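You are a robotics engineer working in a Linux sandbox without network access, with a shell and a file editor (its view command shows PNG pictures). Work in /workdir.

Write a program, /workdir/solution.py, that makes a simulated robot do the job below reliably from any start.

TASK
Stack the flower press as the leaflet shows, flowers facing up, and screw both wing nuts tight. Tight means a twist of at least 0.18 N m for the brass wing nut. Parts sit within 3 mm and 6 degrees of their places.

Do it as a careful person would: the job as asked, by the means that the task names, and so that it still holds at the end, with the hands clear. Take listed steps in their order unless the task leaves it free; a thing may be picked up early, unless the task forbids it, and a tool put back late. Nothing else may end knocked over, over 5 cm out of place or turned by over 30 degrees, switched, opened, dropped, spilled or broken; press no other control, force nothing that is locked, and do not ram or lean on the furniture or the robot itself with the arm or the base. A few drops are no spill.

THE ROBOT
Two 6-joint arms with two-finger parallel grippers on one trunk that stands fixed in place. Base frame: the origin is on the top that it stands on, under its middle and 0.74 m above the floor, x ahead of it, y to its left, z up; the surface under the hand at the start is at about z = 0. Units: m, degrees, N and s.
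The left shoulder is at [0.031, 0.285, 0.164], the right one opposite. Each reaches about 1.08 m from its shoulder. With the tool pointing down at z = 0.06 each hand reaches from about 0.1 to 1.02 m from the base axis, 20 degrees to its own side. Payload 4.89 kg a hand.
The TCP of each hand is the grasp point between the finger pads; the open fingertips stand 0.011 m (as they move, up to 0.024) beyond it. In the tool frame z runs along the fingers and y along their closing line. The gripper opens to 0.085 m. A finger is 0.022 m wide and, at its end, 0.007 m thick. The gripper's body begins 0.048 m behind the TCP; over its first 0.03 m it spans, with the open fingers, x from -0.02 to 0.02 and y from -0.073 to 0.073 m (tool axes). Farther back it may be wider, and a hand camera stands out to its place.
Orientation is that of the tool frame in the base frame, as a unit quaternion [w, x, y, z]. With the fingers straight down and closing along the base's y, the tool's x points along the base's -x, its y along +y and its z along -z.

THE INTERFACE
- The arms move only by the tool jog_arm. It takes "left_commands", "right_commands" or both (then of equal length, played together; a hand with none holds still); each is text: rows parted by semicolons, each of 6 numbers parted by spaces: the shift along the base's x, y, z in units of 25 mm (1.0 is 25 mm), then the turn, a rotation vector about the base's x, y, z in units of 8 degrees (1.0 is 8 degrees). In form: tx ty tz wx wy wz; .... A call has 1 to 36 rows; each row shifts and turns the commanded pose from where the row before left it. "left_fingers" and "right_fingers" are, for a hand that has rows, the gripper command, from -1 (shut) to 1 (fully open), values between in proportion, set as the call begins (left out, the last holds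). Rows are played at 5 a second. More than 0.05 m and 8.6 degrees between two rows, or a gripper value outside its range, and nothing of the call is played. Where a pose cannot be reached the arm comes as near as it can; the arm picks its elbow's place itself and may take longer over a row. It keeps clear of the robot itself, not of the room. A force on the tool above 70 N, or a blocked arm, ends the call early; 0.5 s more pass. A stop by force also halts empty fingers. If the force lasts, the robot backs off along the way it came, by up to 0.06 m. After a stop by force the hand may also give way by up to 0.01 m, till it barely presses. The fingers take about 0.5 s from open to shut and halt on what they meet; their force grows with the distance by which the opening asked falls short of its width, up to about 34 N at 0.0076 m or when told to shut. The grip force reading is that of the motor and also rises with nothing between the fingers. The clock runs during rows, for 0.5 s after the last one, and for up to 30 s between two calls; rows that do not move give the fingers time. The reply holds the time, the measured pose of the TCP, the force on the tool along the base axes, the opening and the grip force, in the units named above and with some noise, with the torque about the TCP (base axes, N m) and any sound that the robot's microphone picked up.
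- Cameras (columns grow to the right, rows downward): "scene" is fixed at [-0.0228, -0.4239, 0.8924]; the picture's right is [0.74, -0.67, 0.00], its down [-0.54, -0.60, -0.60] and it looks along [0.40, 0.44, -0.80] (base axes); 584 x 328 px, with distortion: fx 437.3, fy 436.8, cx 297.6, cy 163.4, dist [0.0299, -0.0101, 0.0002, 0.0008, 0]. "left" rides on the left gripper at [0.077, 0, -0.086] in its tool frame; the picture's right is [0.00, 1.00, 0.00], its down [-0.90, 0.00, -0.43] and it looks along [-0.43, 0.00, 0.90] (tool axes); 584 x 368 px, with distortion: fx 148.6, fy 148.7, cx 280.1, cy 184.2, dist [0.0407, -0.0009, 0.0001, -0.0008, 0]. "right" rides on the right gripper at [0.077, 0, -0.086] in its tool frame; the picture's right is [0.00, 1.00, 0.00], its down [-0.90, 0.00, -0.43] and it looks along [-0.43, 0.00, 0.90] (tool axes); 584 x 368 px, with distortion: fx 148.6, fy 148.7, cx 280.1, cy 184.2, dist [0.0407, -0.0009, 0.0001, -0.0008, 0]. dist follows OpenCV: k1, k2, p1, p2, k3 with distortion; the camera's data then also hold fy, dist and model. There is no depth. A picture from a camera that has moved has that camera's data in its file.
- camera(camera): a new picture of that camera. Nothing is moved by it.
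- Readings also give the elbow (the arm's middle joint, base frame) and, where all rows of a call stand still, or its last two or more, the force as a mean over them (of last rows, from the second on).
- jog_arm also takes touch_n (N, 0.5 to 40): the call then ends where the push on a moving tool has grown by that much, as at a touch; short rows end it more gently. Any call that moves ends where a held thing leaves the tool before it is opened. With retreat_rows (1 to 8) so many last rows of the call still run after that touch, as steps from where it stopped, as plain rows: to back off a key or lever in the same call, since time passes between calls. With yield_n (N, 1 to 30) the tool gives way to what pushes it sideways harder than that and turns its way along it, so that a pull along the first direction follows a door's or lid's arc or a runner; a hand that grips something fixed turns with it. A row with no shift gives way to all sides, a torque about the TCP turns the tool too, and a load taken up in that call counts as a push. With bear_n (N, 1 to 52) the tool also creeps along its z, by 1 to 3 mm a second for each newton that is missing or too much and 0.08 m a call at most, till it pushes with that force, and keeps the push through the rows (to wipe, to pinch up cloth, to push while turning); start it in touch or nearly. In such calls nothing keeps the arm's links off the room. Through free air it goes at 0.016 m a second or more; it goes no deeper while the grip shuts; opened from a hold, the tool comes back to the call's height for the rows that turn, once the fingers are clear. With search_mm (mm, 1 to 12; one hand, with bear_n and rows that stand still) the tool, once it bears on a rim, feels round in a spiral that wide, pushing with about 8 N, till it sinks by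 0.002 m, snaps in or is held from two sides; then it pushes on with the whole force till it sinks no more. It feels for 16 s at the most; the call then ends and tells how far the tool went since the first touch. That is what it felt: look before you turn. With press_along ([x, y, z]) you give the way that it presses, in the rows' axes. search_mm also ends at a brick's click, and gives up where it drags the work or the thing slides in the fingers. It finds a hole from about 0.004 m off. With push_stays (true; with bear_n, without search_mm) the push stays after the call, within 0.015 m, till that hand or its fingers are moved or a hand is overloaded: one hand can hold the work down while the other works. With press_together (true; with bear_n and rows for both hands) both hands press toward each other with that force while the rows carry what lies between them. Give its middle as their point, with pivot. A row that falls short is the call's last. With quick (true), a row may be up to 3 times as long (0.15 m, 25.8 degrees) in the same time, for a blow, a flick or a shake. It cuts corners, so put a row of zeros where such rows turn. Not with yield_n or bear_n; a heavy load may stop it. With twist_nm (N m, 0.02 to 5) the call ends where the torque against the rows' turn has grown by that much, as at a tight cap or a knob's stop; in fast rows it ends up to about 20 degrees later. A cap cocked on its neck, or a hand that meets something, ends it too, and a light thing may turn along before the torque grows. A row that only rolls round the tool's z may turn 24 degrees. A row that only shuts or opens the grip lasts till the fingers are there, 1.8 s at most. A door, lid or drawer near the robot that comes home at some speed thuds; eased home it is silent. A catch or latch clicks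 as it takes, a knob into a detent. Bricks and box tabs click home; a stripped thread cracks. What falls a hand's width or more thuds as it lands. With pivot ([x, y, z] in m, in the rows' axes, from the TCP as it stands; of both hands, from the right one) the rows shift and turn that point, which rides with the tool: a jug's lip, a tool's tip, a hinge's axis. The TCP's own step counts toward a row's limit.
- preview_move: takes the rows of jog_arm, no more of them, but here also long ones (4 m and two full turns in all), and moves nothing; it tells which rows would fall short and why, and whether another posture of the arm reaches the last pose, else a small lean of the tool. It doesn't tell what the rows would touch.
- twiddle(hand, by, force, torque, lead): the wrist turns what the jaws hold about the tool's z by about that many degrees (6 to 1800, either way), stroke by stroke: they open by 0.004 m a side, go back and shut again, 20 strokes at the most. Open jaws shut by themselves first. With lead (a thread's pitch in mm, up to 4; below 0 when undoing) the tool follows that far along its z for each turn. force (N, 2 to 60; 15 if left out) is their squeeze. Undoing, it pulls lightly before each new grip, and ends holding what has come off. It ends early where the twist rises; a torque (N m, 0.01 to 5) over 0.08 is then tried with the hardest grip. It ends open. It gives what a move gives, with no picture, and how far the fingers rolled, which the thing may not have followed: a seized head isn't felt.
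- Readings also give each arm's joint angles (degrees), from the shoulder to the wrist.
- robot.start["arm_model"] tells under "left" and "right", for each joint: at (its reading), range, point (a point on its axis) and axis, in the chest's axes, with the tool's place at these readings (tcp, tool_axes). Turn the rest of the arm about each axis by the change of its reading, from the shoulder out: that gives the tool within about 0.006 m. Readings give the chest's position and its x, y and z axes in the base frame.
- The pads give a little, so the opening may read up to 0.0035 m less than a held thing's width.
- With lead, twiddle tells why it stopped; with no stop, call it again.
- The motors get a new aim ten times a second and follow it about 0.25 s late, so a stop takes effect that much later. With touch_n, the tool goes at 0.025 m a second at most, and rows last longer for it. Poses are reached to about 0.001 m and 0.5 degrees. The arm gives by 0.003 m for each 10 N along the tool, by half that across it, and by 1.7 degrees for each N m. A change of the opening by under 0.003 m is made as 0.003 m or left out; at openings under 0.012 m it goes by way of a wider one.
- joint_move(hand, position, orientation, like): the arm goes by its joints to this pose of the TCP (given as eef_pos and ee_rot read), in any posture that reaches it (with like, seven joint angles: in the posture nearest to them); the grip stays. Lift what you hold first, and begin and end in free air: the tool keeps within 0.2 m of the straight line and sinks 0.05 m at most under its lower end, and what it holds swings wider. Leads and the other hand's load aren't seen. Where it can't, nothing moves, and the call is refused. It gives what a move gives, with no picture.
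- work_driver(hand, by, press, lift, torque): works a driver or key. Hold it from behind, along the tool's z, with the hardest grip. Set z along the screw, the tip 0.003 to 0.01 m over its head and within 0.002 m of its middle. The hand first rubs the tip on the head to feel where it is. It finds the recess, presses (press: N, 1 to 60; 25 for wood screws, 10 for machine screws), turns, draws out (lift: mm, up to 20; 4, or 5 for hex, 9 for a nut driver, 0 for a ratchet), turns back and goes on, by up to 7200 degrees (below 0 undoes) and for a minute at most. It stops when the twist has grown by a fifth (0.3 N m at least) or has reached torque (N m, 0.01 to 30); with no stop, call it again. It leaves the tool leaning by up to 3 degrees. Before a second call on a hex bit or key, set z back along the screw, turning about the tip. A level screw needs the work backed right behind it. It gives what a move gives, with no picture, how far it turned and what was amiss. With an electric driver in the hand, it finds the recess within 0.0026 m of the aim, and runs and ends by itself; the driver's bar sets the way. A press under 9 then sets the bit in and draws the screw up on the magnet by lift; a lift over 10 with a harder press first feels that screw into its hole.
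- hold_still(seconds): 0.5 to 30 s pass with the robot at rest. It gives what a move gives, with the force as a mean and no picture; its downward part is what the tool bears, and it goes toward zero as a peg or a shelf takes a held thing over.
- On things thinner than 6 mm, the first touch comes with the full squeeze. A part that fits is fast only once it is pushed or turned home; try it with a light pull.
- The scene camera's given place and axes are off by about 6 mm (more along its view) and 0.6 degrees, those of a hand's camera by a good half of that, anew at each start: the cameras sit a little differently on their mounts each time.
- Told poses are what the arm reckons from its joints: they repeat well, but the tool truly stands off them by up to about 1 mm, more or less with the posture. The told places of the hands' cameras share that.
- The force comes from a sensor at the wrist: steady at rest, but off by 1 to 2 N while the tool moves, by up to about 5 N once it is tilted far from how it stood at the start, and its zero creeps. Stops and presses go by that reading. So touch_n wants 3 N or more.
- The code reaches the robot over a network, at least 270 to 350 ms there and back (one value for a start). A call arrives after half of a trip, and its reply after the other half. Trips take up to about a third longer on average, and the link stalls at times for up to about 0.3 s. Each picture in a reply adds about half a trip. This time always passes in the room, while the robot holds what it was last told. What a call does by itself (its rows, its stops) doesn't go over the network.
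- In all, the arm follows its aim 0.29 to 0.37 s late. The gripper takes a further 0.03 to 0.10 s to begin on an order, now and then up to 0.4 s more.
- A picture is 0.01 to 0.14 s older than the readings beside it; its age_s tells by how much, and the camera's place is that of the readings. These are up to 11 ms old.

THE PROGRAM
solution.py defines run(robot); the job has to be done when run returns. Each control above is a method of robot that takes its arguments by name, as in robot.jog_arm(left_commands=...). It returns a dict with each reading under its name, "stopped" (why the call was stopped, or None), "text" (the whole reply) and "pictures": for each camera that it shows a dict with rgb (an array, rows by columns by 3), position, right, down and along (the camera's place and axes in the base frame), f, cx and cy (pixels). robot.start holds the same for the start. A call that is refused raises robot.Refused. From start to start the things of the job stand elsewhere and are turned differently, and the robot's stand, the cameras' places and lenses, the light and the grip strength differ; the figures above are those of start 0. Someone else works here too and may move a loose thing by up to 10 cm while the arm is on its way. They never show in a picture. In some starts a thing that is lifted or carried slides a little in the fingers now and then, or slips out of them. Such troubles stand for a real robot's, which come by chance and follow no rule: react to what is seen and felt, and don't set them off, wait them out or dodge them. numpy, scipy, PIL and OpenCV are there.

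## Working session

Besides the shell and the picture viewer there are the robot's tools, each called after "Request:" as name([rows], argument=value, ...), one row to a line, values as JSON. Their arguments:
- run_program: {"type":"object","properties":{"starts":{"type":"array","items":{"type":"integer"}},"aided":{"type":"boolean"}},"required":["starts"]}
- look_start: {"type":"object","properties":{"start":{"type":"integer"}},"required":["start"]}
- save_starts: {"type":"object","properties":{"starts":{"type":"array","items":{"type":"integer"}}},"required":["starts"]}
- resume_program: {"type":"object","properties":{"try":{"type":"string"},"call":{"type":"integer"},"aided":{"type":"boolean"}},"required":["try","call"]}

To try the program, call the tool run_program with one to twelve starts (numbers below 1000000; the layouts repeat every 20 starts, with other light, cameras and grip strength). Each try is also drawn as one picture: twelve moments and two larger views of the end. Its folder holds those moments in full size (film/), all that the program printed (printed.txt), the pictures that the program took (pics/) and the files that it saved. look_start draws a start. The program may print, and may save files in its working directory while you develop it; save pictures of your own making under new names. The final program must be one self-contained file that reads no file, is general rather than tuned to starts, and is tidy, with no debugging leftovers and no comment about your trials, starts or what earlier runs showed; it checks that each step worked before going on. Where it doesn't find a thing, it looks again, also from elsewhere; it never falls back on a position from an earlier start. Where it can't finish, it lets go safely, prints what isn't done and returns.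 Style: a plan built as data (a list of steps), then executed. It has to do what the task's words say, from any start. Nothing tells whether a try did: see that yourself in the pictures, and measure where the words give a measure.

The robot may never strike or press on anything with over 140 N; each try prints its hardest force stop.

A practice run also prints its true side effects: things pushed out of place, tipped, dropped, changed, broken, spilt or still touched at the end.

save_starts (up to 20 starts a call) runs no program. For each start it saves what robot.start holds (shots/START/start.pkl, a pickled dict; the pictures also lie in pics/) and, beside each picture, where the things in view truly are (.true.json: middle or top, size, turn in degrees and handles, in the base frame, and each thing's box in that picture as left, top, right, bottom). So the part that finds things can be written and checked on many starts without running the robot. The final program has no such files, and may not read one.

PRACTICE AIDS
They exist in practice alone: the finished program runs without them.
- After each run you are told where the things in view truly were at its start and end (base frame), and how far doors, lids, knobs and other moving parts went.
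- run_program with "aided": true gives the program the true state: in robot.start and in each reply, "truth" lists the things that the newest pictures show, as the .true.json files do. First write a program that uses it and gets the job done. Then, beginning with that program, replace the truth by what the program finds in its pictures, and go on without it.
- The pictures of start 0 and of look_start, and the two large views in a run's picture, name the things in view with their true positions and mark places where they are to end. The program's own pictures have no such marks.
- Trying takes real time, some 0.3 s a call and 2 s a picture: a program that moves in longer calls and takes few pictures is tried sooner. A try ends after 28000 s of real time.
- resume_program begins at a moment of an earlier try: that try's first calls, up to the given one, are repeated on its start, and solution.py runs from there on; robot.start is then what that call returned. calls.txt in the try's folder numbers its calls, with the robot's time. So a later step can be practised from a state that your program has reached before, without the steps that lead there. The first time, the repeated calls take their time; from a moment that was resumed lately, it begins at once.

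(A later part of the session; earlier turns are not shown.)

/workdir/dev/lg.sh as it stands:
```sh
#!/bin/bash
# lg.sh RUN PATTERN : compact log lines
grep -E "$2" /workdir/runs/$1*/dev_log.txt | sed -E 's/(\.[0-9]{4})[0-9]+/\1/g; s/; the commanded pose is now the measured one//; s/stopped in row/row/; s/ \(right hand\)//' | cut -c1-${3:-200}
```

Request:
run_program(starts=[80,81,82,83,84,85,86,87,89,90,91,92], aided=true)

```text
start 80: the program ran to its end; ended at 699 s after 355 calls; force stops 0; side effects: none; picture: runs/019_start80/film.png
truly, at the start (base frame, m): yellow blotter pad middle [0.22, -0.19, 0.025], turned -90.0 degrees; pink blotter pad middle [0.305, 0.27, 0.025], turned -90.0 degrees; blue blotter pad middle [0.305, -0.19, 0.025], turned -90.0 degrees; white cover pad middle [0.22, 0.27, 0.025], turned -90.0 degrees; flower press top middle [0.37, 0.04, 0.027], turned -90.0 degrees; brass wing nut middle [0.412, 0.2, 0.019], turned -132.0 degrees; brass wing nut middle [0.446, 0.119, 0.019], turned 101.0 degrees; flower press leaflet middle [0.595, 0.026, 0.133], turned -92.0 degrees; grey project board middle [0.32, 0.04, 0.011], turned -90.0 degrees; flower press base middle [0.265, 0.04, 0.045], turned -90.0 degrees
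truly, at the end (base frame, m): yellow blotter pad middle [0.264, 0.04, 0.031], turned -90.0 degrees; pink blotter pad middle [0.316, 0.059, 0.023], turned 90.0 degrees; blue blotter pad middle [0.305, -0.19, 0.025], turned -90.0 degrees; white cover pad middle [0.22, 0.27, 0.025], turned -90.0 degrees; flower press top middle [0.37, 0.04, 0.027], turned -90.0 degrees; brass wing nut middle [0.41, 0.198, 0.018], turned -132.0 degrees; brass wing nut middle [0.446, 0.121, 0.018], turned 101.0 degrees; flower press base middle [0.265, 0.04, 0.045], turned -90.0 degrees; grey project board middle [0.32, 0.04, 0.011], turned -90.0 degrees; flower press leaflet middle [0.595, 0.026, 0.133], turned -92.0 degrees
stack the yellow pad: the part slipped out of the fingers
stack the pink pad: test drop
stack the pink pad: test drop
stack the pink pad: the pink pad is not in sight
stack the pink pad: the pink pad is not in sight
stack the pink pad: the pink pad is not in sight
stack the pink pad: the pink pad is not in sight
Not done: stack the pink pad; stack the blue pad; stack the white pad; stack the wooden top

start 81: the program ran to its end; ended at 861 s after 465 calls; force stops 0; side effects: none; picture: runs/019_start81/film.png
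truly, at the start (base frame, m): yellow blotter pad middle [0.22, -0.14, 0.025], turned -90.0 degrees; pink blotter pad middle [0.305, 0.32, 0.025], turned -90.0 degrees; blue blotter pad middle [0.305, -0.14, 0.025], turned -90.0 degrees; white cover pad middle [0.22, 0.32, 0.025], turned -90.0 degrees; flower press top middle [0.37, 0.09, 0.027], turned -90.0 degrees; brass wing nut middle [0.46, 0.146, 0.019], turned 72.0 degrees; brass wing nut middle [0.483, 0.031, 0.01], turned -129.0 degrees; flower press leaflet middle [0.601, 0.09, 0.133], turned -90.0 degrees; grey project board middle [0.32, 0.09, 0.011], turned -90.0 degrees; flower press base middle [0.265, 0.09, 0.045], turned -90.0 degrees
truly, at the end (base frame, m): yellow blotter pad middle [0.265, 0.09, 0.031], turned -90.0 degrees; pink blotter pad middle [0.265, 0.09, 0.039], turned -91.0 degrees; blue blotter pad middle [0.266, 0.09, 0.047], turned -90.0 degrees; white cover pad middle [0.215, 0.168, 0.027], turned -92.0 degrees; flower press top middle [0.373, 0.09, 0.027], turned -90.0 degrees; brass wing nut middle [0.459, 0.143, 0.018], turned 72.0 degrees; brass wing nut middle [0.483, 0.031, 0.01], turned -129.0 degrees; flower press base middle [0.265, 0.09, 0.045], turned -90.0 degrees; grey project board middle [0.32, 0.09, 0.011], turned -90.0 degrees; flower press leaflet middle [0.601, 0.09, 0.133], turned -90.0 degrees
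stack the yellow pad: test drop
stack the yellow pad: the part slipped out of the fingers
stack the pink pad: test drop
stack the blue pad: test drop
stack the white pad: test drop
stack the white pad: the hand cannot reach its aim
stack the white pad: the hand cannot reach its aim
stack the white pad: the part slipped out of the fingers
stack the white pad: the hand cannot reach its aim
let go safely: the hand cannot reach its aim
stack the white pad: the hand cannot reach its aim
let go safely: the hand cannot reach its aim
Not done: stack the white pad; stack the wooden top

start 82: the program ran to its end; ended at 898 s after 472 calls; force stops 0; side effects: none; picture: runs/019_start82/film.png
truly, at the start (base frame, m): yellow blotter pad middle [0.27, -0.24, 0.025], turned -90.0 degrees; pink blotter pad middle [0.355, 0.22, 0.025], turned -90.0 degrees; blue blotter pad middle [0.355, -0.24, 0.025], turned -90.0 degrees; white cover pad middle [0.27, 0.22, 0.025], turned -90.0 degrees; flower press top middle [0.42, -0.01, 0.027], turned -90.0 degrees; brass wing nut middle [0.543, -0.132, 0.007], turned -98.0 degrees; brass wing nut middle [0.498, -0.102, 0.019], turned 108.0 degrees; flower press leaflet middle [0.651, -0.01, 0.133], turned -90.0 degrees; grey project board middle [0.37, -0.01, 0.011], turned -90.0 degrees; flower press base middle [0.315, -0.01, 0.045], turned -90.0 degrees
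truly, at the end (base frame, m): yellow blotter pad middle [0.316, -0.009, 0.031], turned -90.0 degrees; pink blotter pad middle [0.313, -0.009, 0.039], turned -90.0 degrees; blue blotter pad middle [0.343, -0.07, 0.045], turned -90.0 degrees; white cover pad middle [0.27, 0.22, 0.025], turned -90.0 degrees; flower press top middle [0.42, -0.01, 0.027], turned -90.0 degrees; brass wing nut middle [0.543, -0.132, 0.007], turned -98.0 degrees; brass wing nut middle [0.498, -0.104, 0.018], turned 108.0 degrees; flower press base middle [0.315, -0.009, 0.045], turned -90.0 degrees; grey project board middle [0.37, -0.01, 0.011], turned -90.0 degrees; flower press leaflet middle [0.651, -0.01, 0.133], turned -90.0 degrees
stack the yellow pad: test drop
stack the yellow pad: the yellow pad is no longer where it was
stack the pink pad: test drop
stack the pink pad: test drop
stack the pink pad: the part slipped out of the fingers
stack the blue pad: test drop
stack the blue pad: test drop
stack the blue pad: the hand cannot reach its aim
stack the blue pad: the hand cannot reach its aim
stack the blue pad: the hand cannot reach its aim
stack the blue pad: the hand cannot reach its aim
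Not done: stack the blue pad; stack the white pad; stack the wooden top

start 83: the program ran to its end; ended at 639 s after 329 calls; force stops 0; side effects: none; picture: runs/019_start83/film.png
truly, at the start (base frame, m): yellow blotter pad middle [0.22, -0.14, 0.025], turned -90.0 degrees; pink blotter pad middle [0.305, 0.32, 0.025], turned -90.0 degrees; blue blotter pad middle [0.305, -0.14, 0.025], turned -90.0 degrees; white cover pad middle [0.22, 0.32, 0.025], turned -90.0 degrees; flower press top middle [0.37, 0.09, 0.027], turned -90.0 degrees; brass wing nut middle [0.415, 0.213, 0.019], turned 130.0 degrees; brass wing nut middle [0.436, -0.039, 0.019], turned 1.0 degrees; flower press leaflet middle [0.582, 0.041, 0.133], turned -90.0 degrees; grey project board middle [0.32, 0.09, 0.011], turned -90.0 degrees; flower press base middle [0.265, 0.09, 0.045], turned -90.0 degrees
truly, at the end (base frame, m): yellow blotter pad middle [0.264, 0.09, 0.031], turned -90.0 degrees; pink blotter pad middle [0.317, 0.11, 0.02], turned -90.0 degrees; blue blotter pad middle [0.305, -0.14, 0.025], turned -90.0 degrees; white cover pad middle [0.22, 0.32, 0.025], turned -90.0 degrees; flower press top middle [0.37, 0.09, 0.027], turned -90.0 degrees; brass wing nut middle [0.416, 0.211, 0.018], turned 130.0 degrees; brass wing nut middle [0.433, -0.039, 0.018], turned 1.0 degrees; flower press base middle [0.265, 0.09, 0.045], turned -90.0 degrees; grey project board middle [0.32, 0.09, 0.011], turned -90.0 degrees; flower press leaflet middle [0.582, 0.041, 0.133], turned -90.0 degrees
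stack the yellow pad: the part slipped out of the fingers
stack the pink pad: test drop
stack the pink pad: the pink pad is not in sight
stack the pink pad: the pink pad is not in sight
stack the pink pad: the pink pad is not in sight
stack the pink pad: the pink pad is not in sight
stack the pink pad: the pink pad is not in sight
Not done: stack the pink pad; stack the blue pad; stack the white pad; stack the wooden top

start 84: the program ran to its end; ended at 1132 s after 622 calls; force stops 0; side effects: none; picture: runs/019_start84/film.png
truly, at the start (base frame, m): yellow blotter pad middle [0.22, -0.14, 0.025], turned -90.0 degrees; pink blotter pad middle [0.305, 0.32, 0.025], turned -90.0 degrees; blue blotter pad middle [0.305, -0.14, 0.025], turned -90.0 degrees; white cover pad middle [0.22, 0.32, 0.025], turned -90.0 degrees; flower press top middle [0.37, 0.09, 0.027], turned -90.0 degrees; brass wing nut middle [0.378, 0.311, 0.019], turned 64.0 degrees; brass wing nut middle [0.439, -0.046, 0.019], turned -86.0 degrees; flower press leaflet middle [0.593, 0.145, 0.133], turned -93.0 degrees; grey project board middle [0.32, 0.09, 0.011], turned -90.0 degrees; flower press base middle [0.265, 0.09, 0.045], turned -90.0 degrees
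truly, at the end (base frame, m): yellow blotter pad middle [0.266, 0.09, 0.031], turned 90.0 degrees; pink blotter pad middle [0.265, 0.091, 0.039], turned 89.0 degrees; blue blotter pad middle [0.266, 0.089, 0.047], turned -90.0 degrees; white cover pad middle [0.266, 0.09, 0.055], turned -90.0 degrees; flower press top middle [0.337, 0.091, 0.024], turned -90.0 degrees; brass wing nut middle [0.377, 0.309, 0.018], turned 64.0 degrees; brass wing nut middle [0.439, -0.049, 0.018], turned -86.0 degrees; grey project board middle [0.32, 0.09, 0.011], turned -90.0 degrees; flower press base middle [0.265, 0.09, 0.045], turned -90.0 degrees; flower press leaflet middle [0.593, 0.145, 0.133], turned -93.0 degrees
stack the yellow pad: test drop
stack the yellow pad: the part slipped out of the fingers
stack the pink pad: test drop
stack the blue pad: test drop
stack the blue pad: test drop
stack the white pad: test drop
stack the wooden top: the part slipped out of the fingers
stack the wooden top: test drop
stack the wooden top: there is no room for the fingers
stack the wooden top: there is no room for the fingers
stack the wooden top: there is no room for the fingers
stack the wooden top: there is no room for the fingers
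Not done: stack the wooden top

start 85: the program ran to its end; ended at 1752 s after 889 calls; force stops 0; side effects: none; picture: runs/019_start85/film.png
truly, at the start (base frame, m): yellow blotter pad middle [0.22, -0.14, 0.025], turned -90.0 degrees; pink blotter pad middle [0.305, 0.32, 0.025], turned -90.0 degrees; blue blotter pad middle [0.305, -0.14, 0.025], turned -90.0 degrees; white cover pad middle [0.22, 0.32, 0.025], turned -90.0 degrees; flower press top middle [0.37, 0.09, 0.027], turned -90.0 degrees; brass wing nut middle [0.442, 0.279, 0.019], turned 165.0 degrees; brass wing nut middle [0.457, 0.162, 0.019], turned 39.0 degrees; flower press leaflet middle [0.603, 0.094, 0.133], turned -90.0 degrees
truly, at the end (base frame, m): yellow blotter pad middle [0.263, 0.091, 0.031], turned -90.0 degrees; pink blotter pad middle [0.264, 0.091, 0.039], turned -91.0 degrees; blue blotter pad middle [0.263, 0.091, 0.047], turned 90.0 degrees; white cover pad middle [0.263, 0.09, 0.055], turned -90.0 degrees; flower press top middle [0.312, 0.087, 0.034], turned -90.0 degrees; brass wing nut middle [0.439, 0.28, 0.018], turned 165.0 degrees; brass wing nut middle [0.455, 0.161, 0.018], turned 38.0 degrees; flower press base middle [0.264, 0.09, 0.045], turned -90.0 degrees; grey project board middle [0.32, 0.09, 0.011], turned -90.0 degrees; flower press leaflet middle [0.603, 0.094, 0.133], turned -90.0 degrees
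stack the yellow pad: test drop
stack the pink pad: test drop
stack the blue pad: test drop
stack the blue pad: test drop
stack the white pad: test drop
stack the white pad: test drop
stack the wooden top: test drop
stack the wooden top: the wooden top is not in sight
stack the wooden top: the wooden top is not in sight
stack the wooden top: the wooden top is not in sight
stack the wooden top: the wooden top is not in sight
stack the wooden top: the wooden top is not in sight
Not done: stack the wooden top

start 86: the program ran to its end; ended at 708 s after 405 calls; force stops 0; side effects: none; picture: runs/019_start86/film.png
truly, at the start (base frame, m): yellow blotter pad middle [0.22, -0.14, 0.025], turned -90.0 degrees; pink blotter pad middle [0.305, 0.32, 0.025], turned -90.0 degrees; blue blotter pad middle [0.305, -0.14, 0.025], turned -90.0 degrees; white cover pad middle [0.22, 0.32, 0.025], turned -90.0 degrees; flower press top middle [0.37, 0.09, 0.027], turned -90.0 degrees; brass wing nut middle [0.411, -0.047, 0.019], turned -76.0 degrees; brass wing nut middle [0.481, -0.094, 0.009], turned 15.0 degrees; flower press leaflet middle [0.601, 0.09, 0.133], turned -90.0 degrees; grey project board middle [0.32, 0.09, 0.011], turned -90.0 degrees; flower press base middle [0.265, 0.09, 0.045], turned -90.0 degrees
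truly, at the end (base frame, m): pink blotter pad middle [0.265, 0.09, 0.039], turned -90.0 degrees; blue blotter pad middle [0.265, 0.09, 0.047], turned -91.0 degrees; flower press top middle [0.265, 0.09, 0.065], turned -90.0 degrees; brass wing nut middle [0.41, -0.044, 0.018], turned -76.0 degrees; brass wing nut middle [0.482, -0.094, 0.008], turned 15.0 degrees; flower press base middle [0.265, 0.09, 0.045], turned -90.0 degrees; grey project board middle [0.32, 0.09, 0.011], turned -90.0 degrees; flower press leaflet middle [0.601, 0.09, 0.133], turned -90.0 degrees
stack the yellow pad: test drop
stack the pink pad: test drop
stack the blue pad: test drop
stack the white pad: test drop
stack the wooden top: test drop
Done.

start 87: the program ran to its end; ended at 583 s after 273 calls; force stops 0; side effects: none; picture: runs/019_start87/film.png
truly, at the start (base frame, m): yellow blotter pad middle [0.22, -0.14, 0.025], turned -90.0 degrees; pink blotter pad middle [0.305, 0.32, 0.025], turned -90.0 degrees; blue blotter pad middle [0.305, -0.14, 0.025], turned -90.0 degrees; white cover pad middle [0.22, 0.32, 0.025], turned -90.0 degrees; flower press top middle [0.37, 0.09, 0.027], turned -90.0 degrees; brass wing nut middle [0.43, 0.082, 0.019], turned -38.0 degrees; brass wing nut middle [0.369, -0.107, 0.019], turned 43.0 degrees; flower press leaflet middle [0.594, 0.104, 0.133], turned -92.0 degrees; grey project board middle [0.32, 0.09, 0.011], turned -90.0 degrees; flower press base middle [0.265, 0.09, 0.045], turned -90.0 degrees
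truly, at the end (base frame, m): yellow blotter pad middle [0.206, 0.014, 0.019], turned -90.0 degrees; pink blotter pad middle [0.305, 0.32, 0.025], turned -90.0 degrees; blue blotter pad middle [0.305, -0.14, 0.025], turned -90.0 degrees; white cover pad middle [0.22, 0.32, 0.025], turned -90.0 degrees; flower press top middle [0.37, 0.09, 0.027], turned -90.0 degrees; brass wing nut middle [0.428, 0.084, 0.018], turned -38.0 degrees; brass wing nut middle [0.367, -0.108, 0.018], turned 43.0 degrees; flower press base middle [0.265, 0.09, 0.045], turned -90.0 degrees; grey project board middle [0.32, 0.09, 0.011], turned -90.0 degrees; flower press leaflet middle [0.594, 0.104, 0.133], turned -92.0 degrees
stack the yellow pad: test drop
stack the yellow pad: the yellow pad is not in sight
stack the yellow pad: the yellow pad is not in sight
stack the yellow pad: the yellow pad is not in sight
stack the yellow pad: the yellow pad is not in sight
stack the yellow pad: the yellow pad is not in sight
Not done: stack the yellow pad; stack the pink pad; stack the blue pad; stack the white pad; stack the wooden top

start 89: the program ran to its end; ended at 325 s after 163 calls; force stops 0; side effects: none; picture: runs/019_start89/film.png
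truly, at the start (base frame, m): yellow blotter pad middle [0.22, -0.14, 0.025], turned -90.0 degrees; pink blotter pad middle [0.305, 0.32, 0.025], turned -90.0 degrees; blue blotter pad middle [0.305, -0.14, 0.025], turned -90.0 degrees; white cover pad middle [0.22, 0.32, 0.025], turned -90.0 degrees; flower press top middle [0.37, 0.09, 0.027], turned -90.0 degrees; brass wing nut middle [0.463, 0.27, 0.019], turned -114.0 degrees; brass wing nut middle [0.436, 0.019, 0.019], turned -59.0 degrees; flower press leaflet middle [0.602, 0.113, 0.133], turned -90.0 degrees; grey project board middle [0.32, 0.09, 0.011], turned -90.0 degrees; flower press base middle [0.265, 0.09, 0.045], turned -90.0 degrees
truly, at the end (base frame, m): yellow blotter pad middle [0.242, -0.01, 0.042], turned -90.0 degrees; pink blotter pad middle [0.305, 0.32, 0.025], turned -90.0 degrees; blue blotter pad middle [0.305, -0.14, 0.025], turned -90.0 degrees; white cover pad middle [0.22, 0.32, 0.025], turned -90.0 degrees; flower press top middle [0.37, 0.09, 0.027], turned -90.0 degrees; brass wing nut middle [0.464, 0.273, 0.018], turned -114.0 degrees; brass wing nut middle [0.437, 0.017, 0.018], turned -59.0 degrees; flower press base middle [0.265, 0.09, 0.045], turned -90.0 degrees; grey project board middle [0.32, 0.09, 0.011], turned -90.0 degrees; flower press leaflet middle [0.602, 0.113, 0.133], turned -90.0 degrees
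stack the yellow pad: test drop
stack the yellow pad: the hand cannot reach its aim
stack the yellow pad: the hand cannot reach its aim
stack the yellow pad: the hand cannot reach its aim
stack the yellow pad: the hand cannot reach its aim
stack the yellow pad: the hand cannot reach its aim
Not done: stack the yellow pad; stack the pink pad; stack the blue pad; stack the white pad; stack the wooden top

start 90: the program ran to its end; ended at 1495 s after 748 calls; force stops 0; side effects: none; picture: runs/019_start90/film.png
truly, at the start (base frame, m): yellow blotter pad middle [0.27, -0.24, 0.025], turned -90.0 degrees; pink blotter pad middle [0.355, 0.22, 0.025], turned -90.0 degrees; blue blotter pad middle [0.355, -0.24, 0.025], turned -90.0 degrees; white cover pad middle [0.27, 0.22, 0.025], turned -90.0 degrees; flower press top middle [0.42, -0.01, 0.027], turned -90.0 degrees; brass wing nut middle [0.488, 0.048, 0.019], turned 22.0 degrees; brass wing nut middle [0.504, -0.192, 0.019], turned 11.0 degrees; flower press leaflet middle [0.651, -0.01, 0.133], turned -90.0 degrees; grey project board middle [0.37, -0.01, 0.011], turned -90.0 degrees; flower press base middle [0.315, -0.01, 0.045], turned -90.0 degrees
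truly, at the end (base frame, m): yellow blotter pad middle [0.316, -0.011, 0.031], turned -89.0 degrees; pink blotter pad middle [0.315, -0.01, 0.039], turned -91.0 degrees; blue blotter pad middle [0.315, -0.011, 0.047], turned -90.0 degrees; white cover pad middle [0.314, -0.012, 0.055], turned -90.0 degrees; flower press top middle [0.324, -0.009, 0.08], turned -90.0 degrees; brass wing nut middle [0.486, 0.047, 0.018], turned 22.0 degrees; brass wing nut middle [0.501, -0.193, 0.018], turned 11.0 degrees; flower press base middle [0.316, -0.011, 0.045], turned -90.0 degrees; grey project board middle [0.37, -0.01, 0.011], turned -90.0 degrees; flower press leaflet middle [0.651, -0.01, 0.133], turned -90.0 degrees
stack the yellow pad: test drop
stack the pink pad: test drop
stack the blue pad: test drop
stack the white pad: test drop
stack the wooden top: test drop
stack the wooden top: test drop
stack the wooden top: the wooden top is not in sight
stack the wooden top: the wooden top is not in sight
stack the wooden top: the wooden top is not in sight
stack the wooden top: the wooden top is not in sight
Not done: stack the wooden top

start 91: the program ran to its end; ended at 746 s after 395 calls; force stops 0; side effects: none; picture: runs/019_start91/film.png
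truly, at the start (base frame, m): yellow blotter pad middle [0.22, -0.14, 0.025], turned -90.0 degrees; pink blotter pad middle [0.305, 0.32, 0.025], turned -90.0 degrees; blue blotter pad middle [0.305, -0.14, 0.025], turned -90.0 degrees; white cover pad middle [0.22, 0.32, 0.025], turned -90.0 degrees; flower press top middle [0.37, 0.09, 0.027], turned -90.0 degrees; brass wing nut middle [0.456, 0.006, 0.019], turned -92.0 degrees; brass wing nut middle [0.451, -0.07, 0.019], turned -141.0 degrees; flower press leaflet middle [0.601, 0.09, 0.133], turned -90.0 degrees; grey project board middle [0.32, 0.09, 0.011], turned -90.0 degrees; flower press base middle [0.265, 0.09, 0.045], turned -90.0 degrees
truly, at the end (base frame, m): yellow blotter pad middle [0.265, 0.09, 0.031], turned -90.0 degrees; pink blotter pad middle [0.265, 0.089, 0.039], turned -90.0 degrees; blue blotter pad middle [0.265, 0.089, 0.047], turned -90.0 degrees; white cover pad middle [0.226, 0.217, 0.031], turned -111.0 degrees; flower press top middle [0.37, 0.09, 0.027], turned -90.0 degrees; brass wing nut middle [0.456, 0.003, 0.018], turned -92.0 degrees; brass wing nut middle [0.449, -0.072, 0.018], turned -141.0 degrees; flower press base middle [0.265, 0.09, 0.045], turned -90.0 degrees; grey project board middle [0.32, 0.09, 0.011], turned -90.0 degrees; flower press leaflet middle [0.601, 0.09, 0.133], turned -90.0 degrees
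stack the yellow pad: test drop
stack the pink pad: test drop
stack the blue pad: test drop
stack the white pad: test drop
stack the white pad: the hand cannot reach its aim
let go safely: the hand cannot reach its aim
stack the white pad: the hand cannot reach its aim
let go safely: the hand cannot reach its aim
stack the white pad: the hand cannot reach its aim
let go safely: the hand cannot reach its aim
stack the white pad: the hand cannot reach its aim
let go safely: the hand cannot reach its aim
stack the white pad: the hand cannot reach its aim
let go safely: the hand cannot reach its aim
Not done: stack the white pad; stack the wooden top

start 92: the program ran to its end; ended at 544 s after 270 calls; force stops 0; side effects: none; picture: runs/019_start92/film.png
truly, at the start (base frame, m): yellow blotter pad middle [0.27, -0.19, 0.025], turned -90.0 degrees; pink blotter pad middle [0.355, 0.27, 0.025], turned -90.0 degrees; blue blotter pad middle [0.355, -0.19, 0.025], turned -90.0 degrees; white cover pad middle [0.27, 0.27, 0.025], turned -90.0 degrees; flower press top middle [0.42, 0.04, 0.027], turned -90.0 degrees; brass wing nut middle [0.486, 0.219, 0.019], turned -112.0 degrees; brass wing nut middle [0.429, 0.195, 0.019], turned -31.0 degrees; flower press leaflet middle [0.648, 0.051, 0.133], turned -90.0 degrees; grey project board middle [0.37, 0.04, 0.011], turned -90.0 degrees; flower press base middle [0.315, 0.04, 0.045], turned -90.0 degrees
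truly, at the end (base frame, m): yellow blotter pad middle [0.251, -0.046, 0.015], turned -91.0 degrees; pink blotter pad middle [0.355, 0.27, 0.025], turned -90.0 degrees; blue blotter pad middle [0.355, -0.19, 0.025], turned -90.0 degrees; white cover pad middle [0.27, 0.27, 0.025], turned -90.0 degrees; flower press top middle [0.42, 0.04, 0.027], turned -90.0 degrees; brass wing nut middle [0.487, 0.222, 0.018], turned -112.0 degrees; brass wing nut middle [0.431, 0.194, 0.018], turned -31.0 degrees; flower press base middle [0.315, 0.04, 0.045], turned -90.0 degrees; grey project board middle [0.37, 0.04, 0.011], turned -90.0 degrees; flower press leaflet middle [0.648, 0.051, 0.133], turned -90.0 degrees
stack the yellow pad: test drop
stack the yellow pad: test drop
stack the yellow pad: the yellow pad is not in sight
stack the yellow pad: the yellow pad is not in sight
stack the yellow pad: the yellow pad is not in sight
stack the yellow pad: the yellow pad is not in sight
Not done: stack the yellow pad; stack the pink pad; stack the blue pad; stack the white pad; stack the wooden top
```

```bash
cd /workdir; for r in 80 81 82 83 84 85 86 87 89 90 91 92; do echo "== $r"; dev/lg.sh 019_start$r "DROP|left the tool" 170 | sed 's/ DROP//'; done
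```

```text
== 80
#69   STOP jog_arm row 9: the held thing left the tool
#125 pink pad 0.8068 (((0.304 0.082 0.03) -90 38)) [0.2646 0.0399 0.0270]
#192 pink pad 0.9201 (((0.316 0.059 0.023) 90 162)) [0.2646 0.0399 0.0270]
== 81
#72 yellow pad 0.4635 (((0.234 -0.024 0.029) -76 19)) [0.2656 0.0902 0.0270]
#117   STOP jog_arm row 2: the held thing left the tool
#196 pink pad 0.5225 (((0.288 0.197 0.037) -80 8)) [0.2656 0.0902 0.0270]
#259 blue pad 0.5937 (((0.309 -0.003 0.035) -101 36)) [0.2656 0.0902 0.0270]
#337 white pad 0.7638 (((0.221 0.143 0.034) -90 51)) [0.2656 0.0902 0.0270]
#432   STOP jog_arm row 6: the held thing left the tool
== 82
#72 yellow pad 0.5305 (((0.28 -0.109 0.028) -79 18)) [0.3152 -0.0099 0.0270]
#166 pink pad 0.9899 (((0.315 -0.007 0.083) -90 0)) [0.3152 -0.0099 0.0270]
#215 pink pad 0.302 (((0.337 0.145 0.03) -85 8)) [0.3152 -0.0099 0.0270]
#260   STOP jog_arm row 10: the held thing left the tool
#338 blue pad 0.395 (((0.344 -0.143 0.038) -104 12)) [0.3152 -0.0099 0.0270]
#368 blue pad 0.7304 (((0.352 -0.074 0.035) -90 55)) [0.3152 -0.0099 0.0270]
== 83
#66   STOP jog_arm row 7: the held thing left the tool
#126 pink pad 0.9177 (((0.317 0.11 0.02) -90 169)) [0.2649 0.0905 0.0270]
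== 84
#72 yellow pad 0.567 (((0.244 -0.005 0.043) -90 54)) [0.2655 0.0896 0.0270]
#134   STOP jog_arm row 13: the held thing left the tool
#213 pink pad 0.6357 (((0.282 0.171 0.06) -90 61)) [0.2655 0.0896 0.0270]
#359 blue pad 0.4431 (((0.299 -0.033 0.038) -99 42)) [0.2655 0.0896 0.0270]
#383 blue pad 0.738 (((0.301 0.03 0.036) -96 63)) [0.2655 0.0896 0.0270]
#464 white pad 1.025 (((0.266 0.084 0.083) -90 0)) [0.2655 0.0896 0.0270]
#540   STOP jog_arm row 4: the held thing left the tool
#567 wooden top 0.6805 (((0.337 0.091 0.024) -90 164)) [0.2655 0.0896 0.0270]
== 85
#72 yellow pad 0.608 (((0.237 0.004 0.031) -69 16)) [0.2643 0.0905 0.0270]
#144 pink pad 0.5555 (((0.29 0.189 0.038) -80 8)) [0.2643 0.0905 0.0270]
#204 blue pad 0.5037 (((0.294 -0.021 0.041) -98 56)) [0.2643 0.0905 0.0270]
#290 blue pad 0.8475 (((0.3 0.057 0.035) 89 57)) [0.2643 0.0905 0.0270]
#382 white pad 0.6058 (((0.223 0.177 0.034) -96 54)) [0.2643 0.0905 0.0270]
#448 white pad 0.7503 (((0.222 0.148 0.034) -90 53)) [0.2643 0.0905 0.0270]
#551 wooden top 0.9356 (((0.312 0.087 0.034) -90 44)) [0.2643 0.0905 0.0270]
== 86
#69 yellow pad 0.4956 (((0.237 -0.02 0.03) -79 9)) [0.2650 0.0900 0.0270]
#145 pink pad 0.8727 (((0.272 0.117 0.068) -91 19)) [0.2650 0.0900 0.0270]
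#222 blue pad 0.358 (((0.29 -0.054 0.035) -103 12)) [0.2650 0.0900 0.0270]
#284 white pad 0.4778 (((0.214 0.203 0.021) -120 4)) [0.2650 0.0900 0.0270]
#347 wooden top 0.6996 (((0.338 0.085 0.024) -90 165)) [0.2650 0.0900 0.0270]
== 87
#70 yellow pad 0.661 (((0.206 0.014 0.019) -90 170)) [0.2649 0.0900 0.0270]
== 89
#72 yellow pad 0.5502 (((0.242 -0.01 0.042) -90 50)) [0.2653 0.0902 0.0270]
== 90
#72 yellow pad 1.017 (((0.316 -0.006 0.083) -90 0)) [0.3149 -0.0096 0.0270]
#150 pink pad 0.6225 (((0.352 0.074 0.03) -87 38)) [0.3149 -0.0096 0.0270]
#242 blue pad 0.378 (((0.341 -0.148 0.036) -102 12)) [0.3149 -0.0096 0.0270]
#302 white pad 0.5486 (((0.27 0.09 0.037) -108 42)) [0.3149 -0.0096 0.0270]
#362 wooden top 0.8387 (((0.399 -0.003 0.027) -90 157)) [0.3149 -0.0096 0.0270]
#441 wooden top 0.9684 (((0.324 -0.009 0.08) -90 41)) [0.3149 -0.0096 0.0270]
== 91
#72 yellow pad 0.3196 (((0.235 -0.067 0.027) -90 3)) [0.2652 0.0900 0.0270]
#128 pink pad 0.3006 (((0.292 0.251 0.029) -87 8)) [0.2652 0.0900 0.0270]
#191 blue pad 0.9545 (((0.278 0.08 0.068) -90 60)) [0.2652 0.0900 0.0270]
#317 white pad 0.4468 (((0.226 0.217 0.031) -111 23)) [0.2652 0.0900 0.0270]
== 92
#79 yellow pad 0.3382 (((0.285 -0.112 0.027) -90 3)) [0.3151 0.0406 0.0270]
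#107 yellow pad 0.6224 (((0.251 -0.046 0.015) -91 180)) [0.3151 0.0406 0.0270]
```

```bash
cd /workdir; ls; ls dev; wc -l dev/p*.py; cat dev/build.sh dev/lg.sh dev/resume.sh
```

```text
__pycache__
dev
pics
runs
shots
solution.py
start0
v
build.sh
debug.py
e1.py
e2.py
e3.py
full.py
lg.sh
lib0.py
mont.py
mounts.pkl
off.py
offnuts.pkl
p1_geom.py
p2_vision.py
p2a_search.py
p2b_nut.py
p3_hand.py
p3b_bench.py
p4_task.py
p5_run.py
res.py
resume.sh
sub.py
t_cal.py
t_col.py
t_find.py
t_first.py
t_gap.py
t_mc.py
t_nut.py
t_plan.py
t_shape.py
t_shape2.py
x1.py
x10.py
x2.py
x3.py
x4.py
x5.py
x6.py
x7.py
x8.py
x9.py
xflip.py
  124 dev/p1_geom.py
  324 dev/p2_vision.py
  103 dev/p2a_search.py
  138 dev/p2b_nut.py
  149 dev/p3_hand.py
  209 dev/p3b_bench.py
  635 dev/p4_task.py
   51 dev/p5_run.py
 1733 total
#!/bin/bash
# build.sh X : dev build with debug + dev/X.py as the run()
cd /workdir; cat dev/p[0-9]*.py dev/debug.py dev/$1.py > solution.py; python3 -m py_compile solution.py
#!/bin/bash
# lg.sh RUN PATTERN : compact log lines
grep -E "$2" /workdir/runs/$1*/dev_log.txt | sed -E 's/(\.[0-9]{4})[0-9]+/\1/g; s/; the commanded pose is now the measured one//; s/stopped in row/row/; s/ \(right hand\)//' | cut -c1-${3:-200}
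#!/bin/bash
# resume.sh RUN 'step name substring' [nth] : builds a solution that resumes at that step's start; prints the call number
cd /workdir; python3 - "$@" <<'P'
import sys,glob
rows=[l.rstrip('\n').split('\t') for l in open(glob.glob('runs/%s*/states.txt'%sys.argv[1])[0])]
r=[x for x in rows if sys.argv[2] in x[1]][int(sys.argv[3]) if len(sys.argv)>3 else 0]
open('dev/res.py','w').write('def run(robot): _resume(robot, %s, %r, %s, %s)\n'%tuple(r)); print('call',r[0],r[1])
P
dev/build.sh res
```

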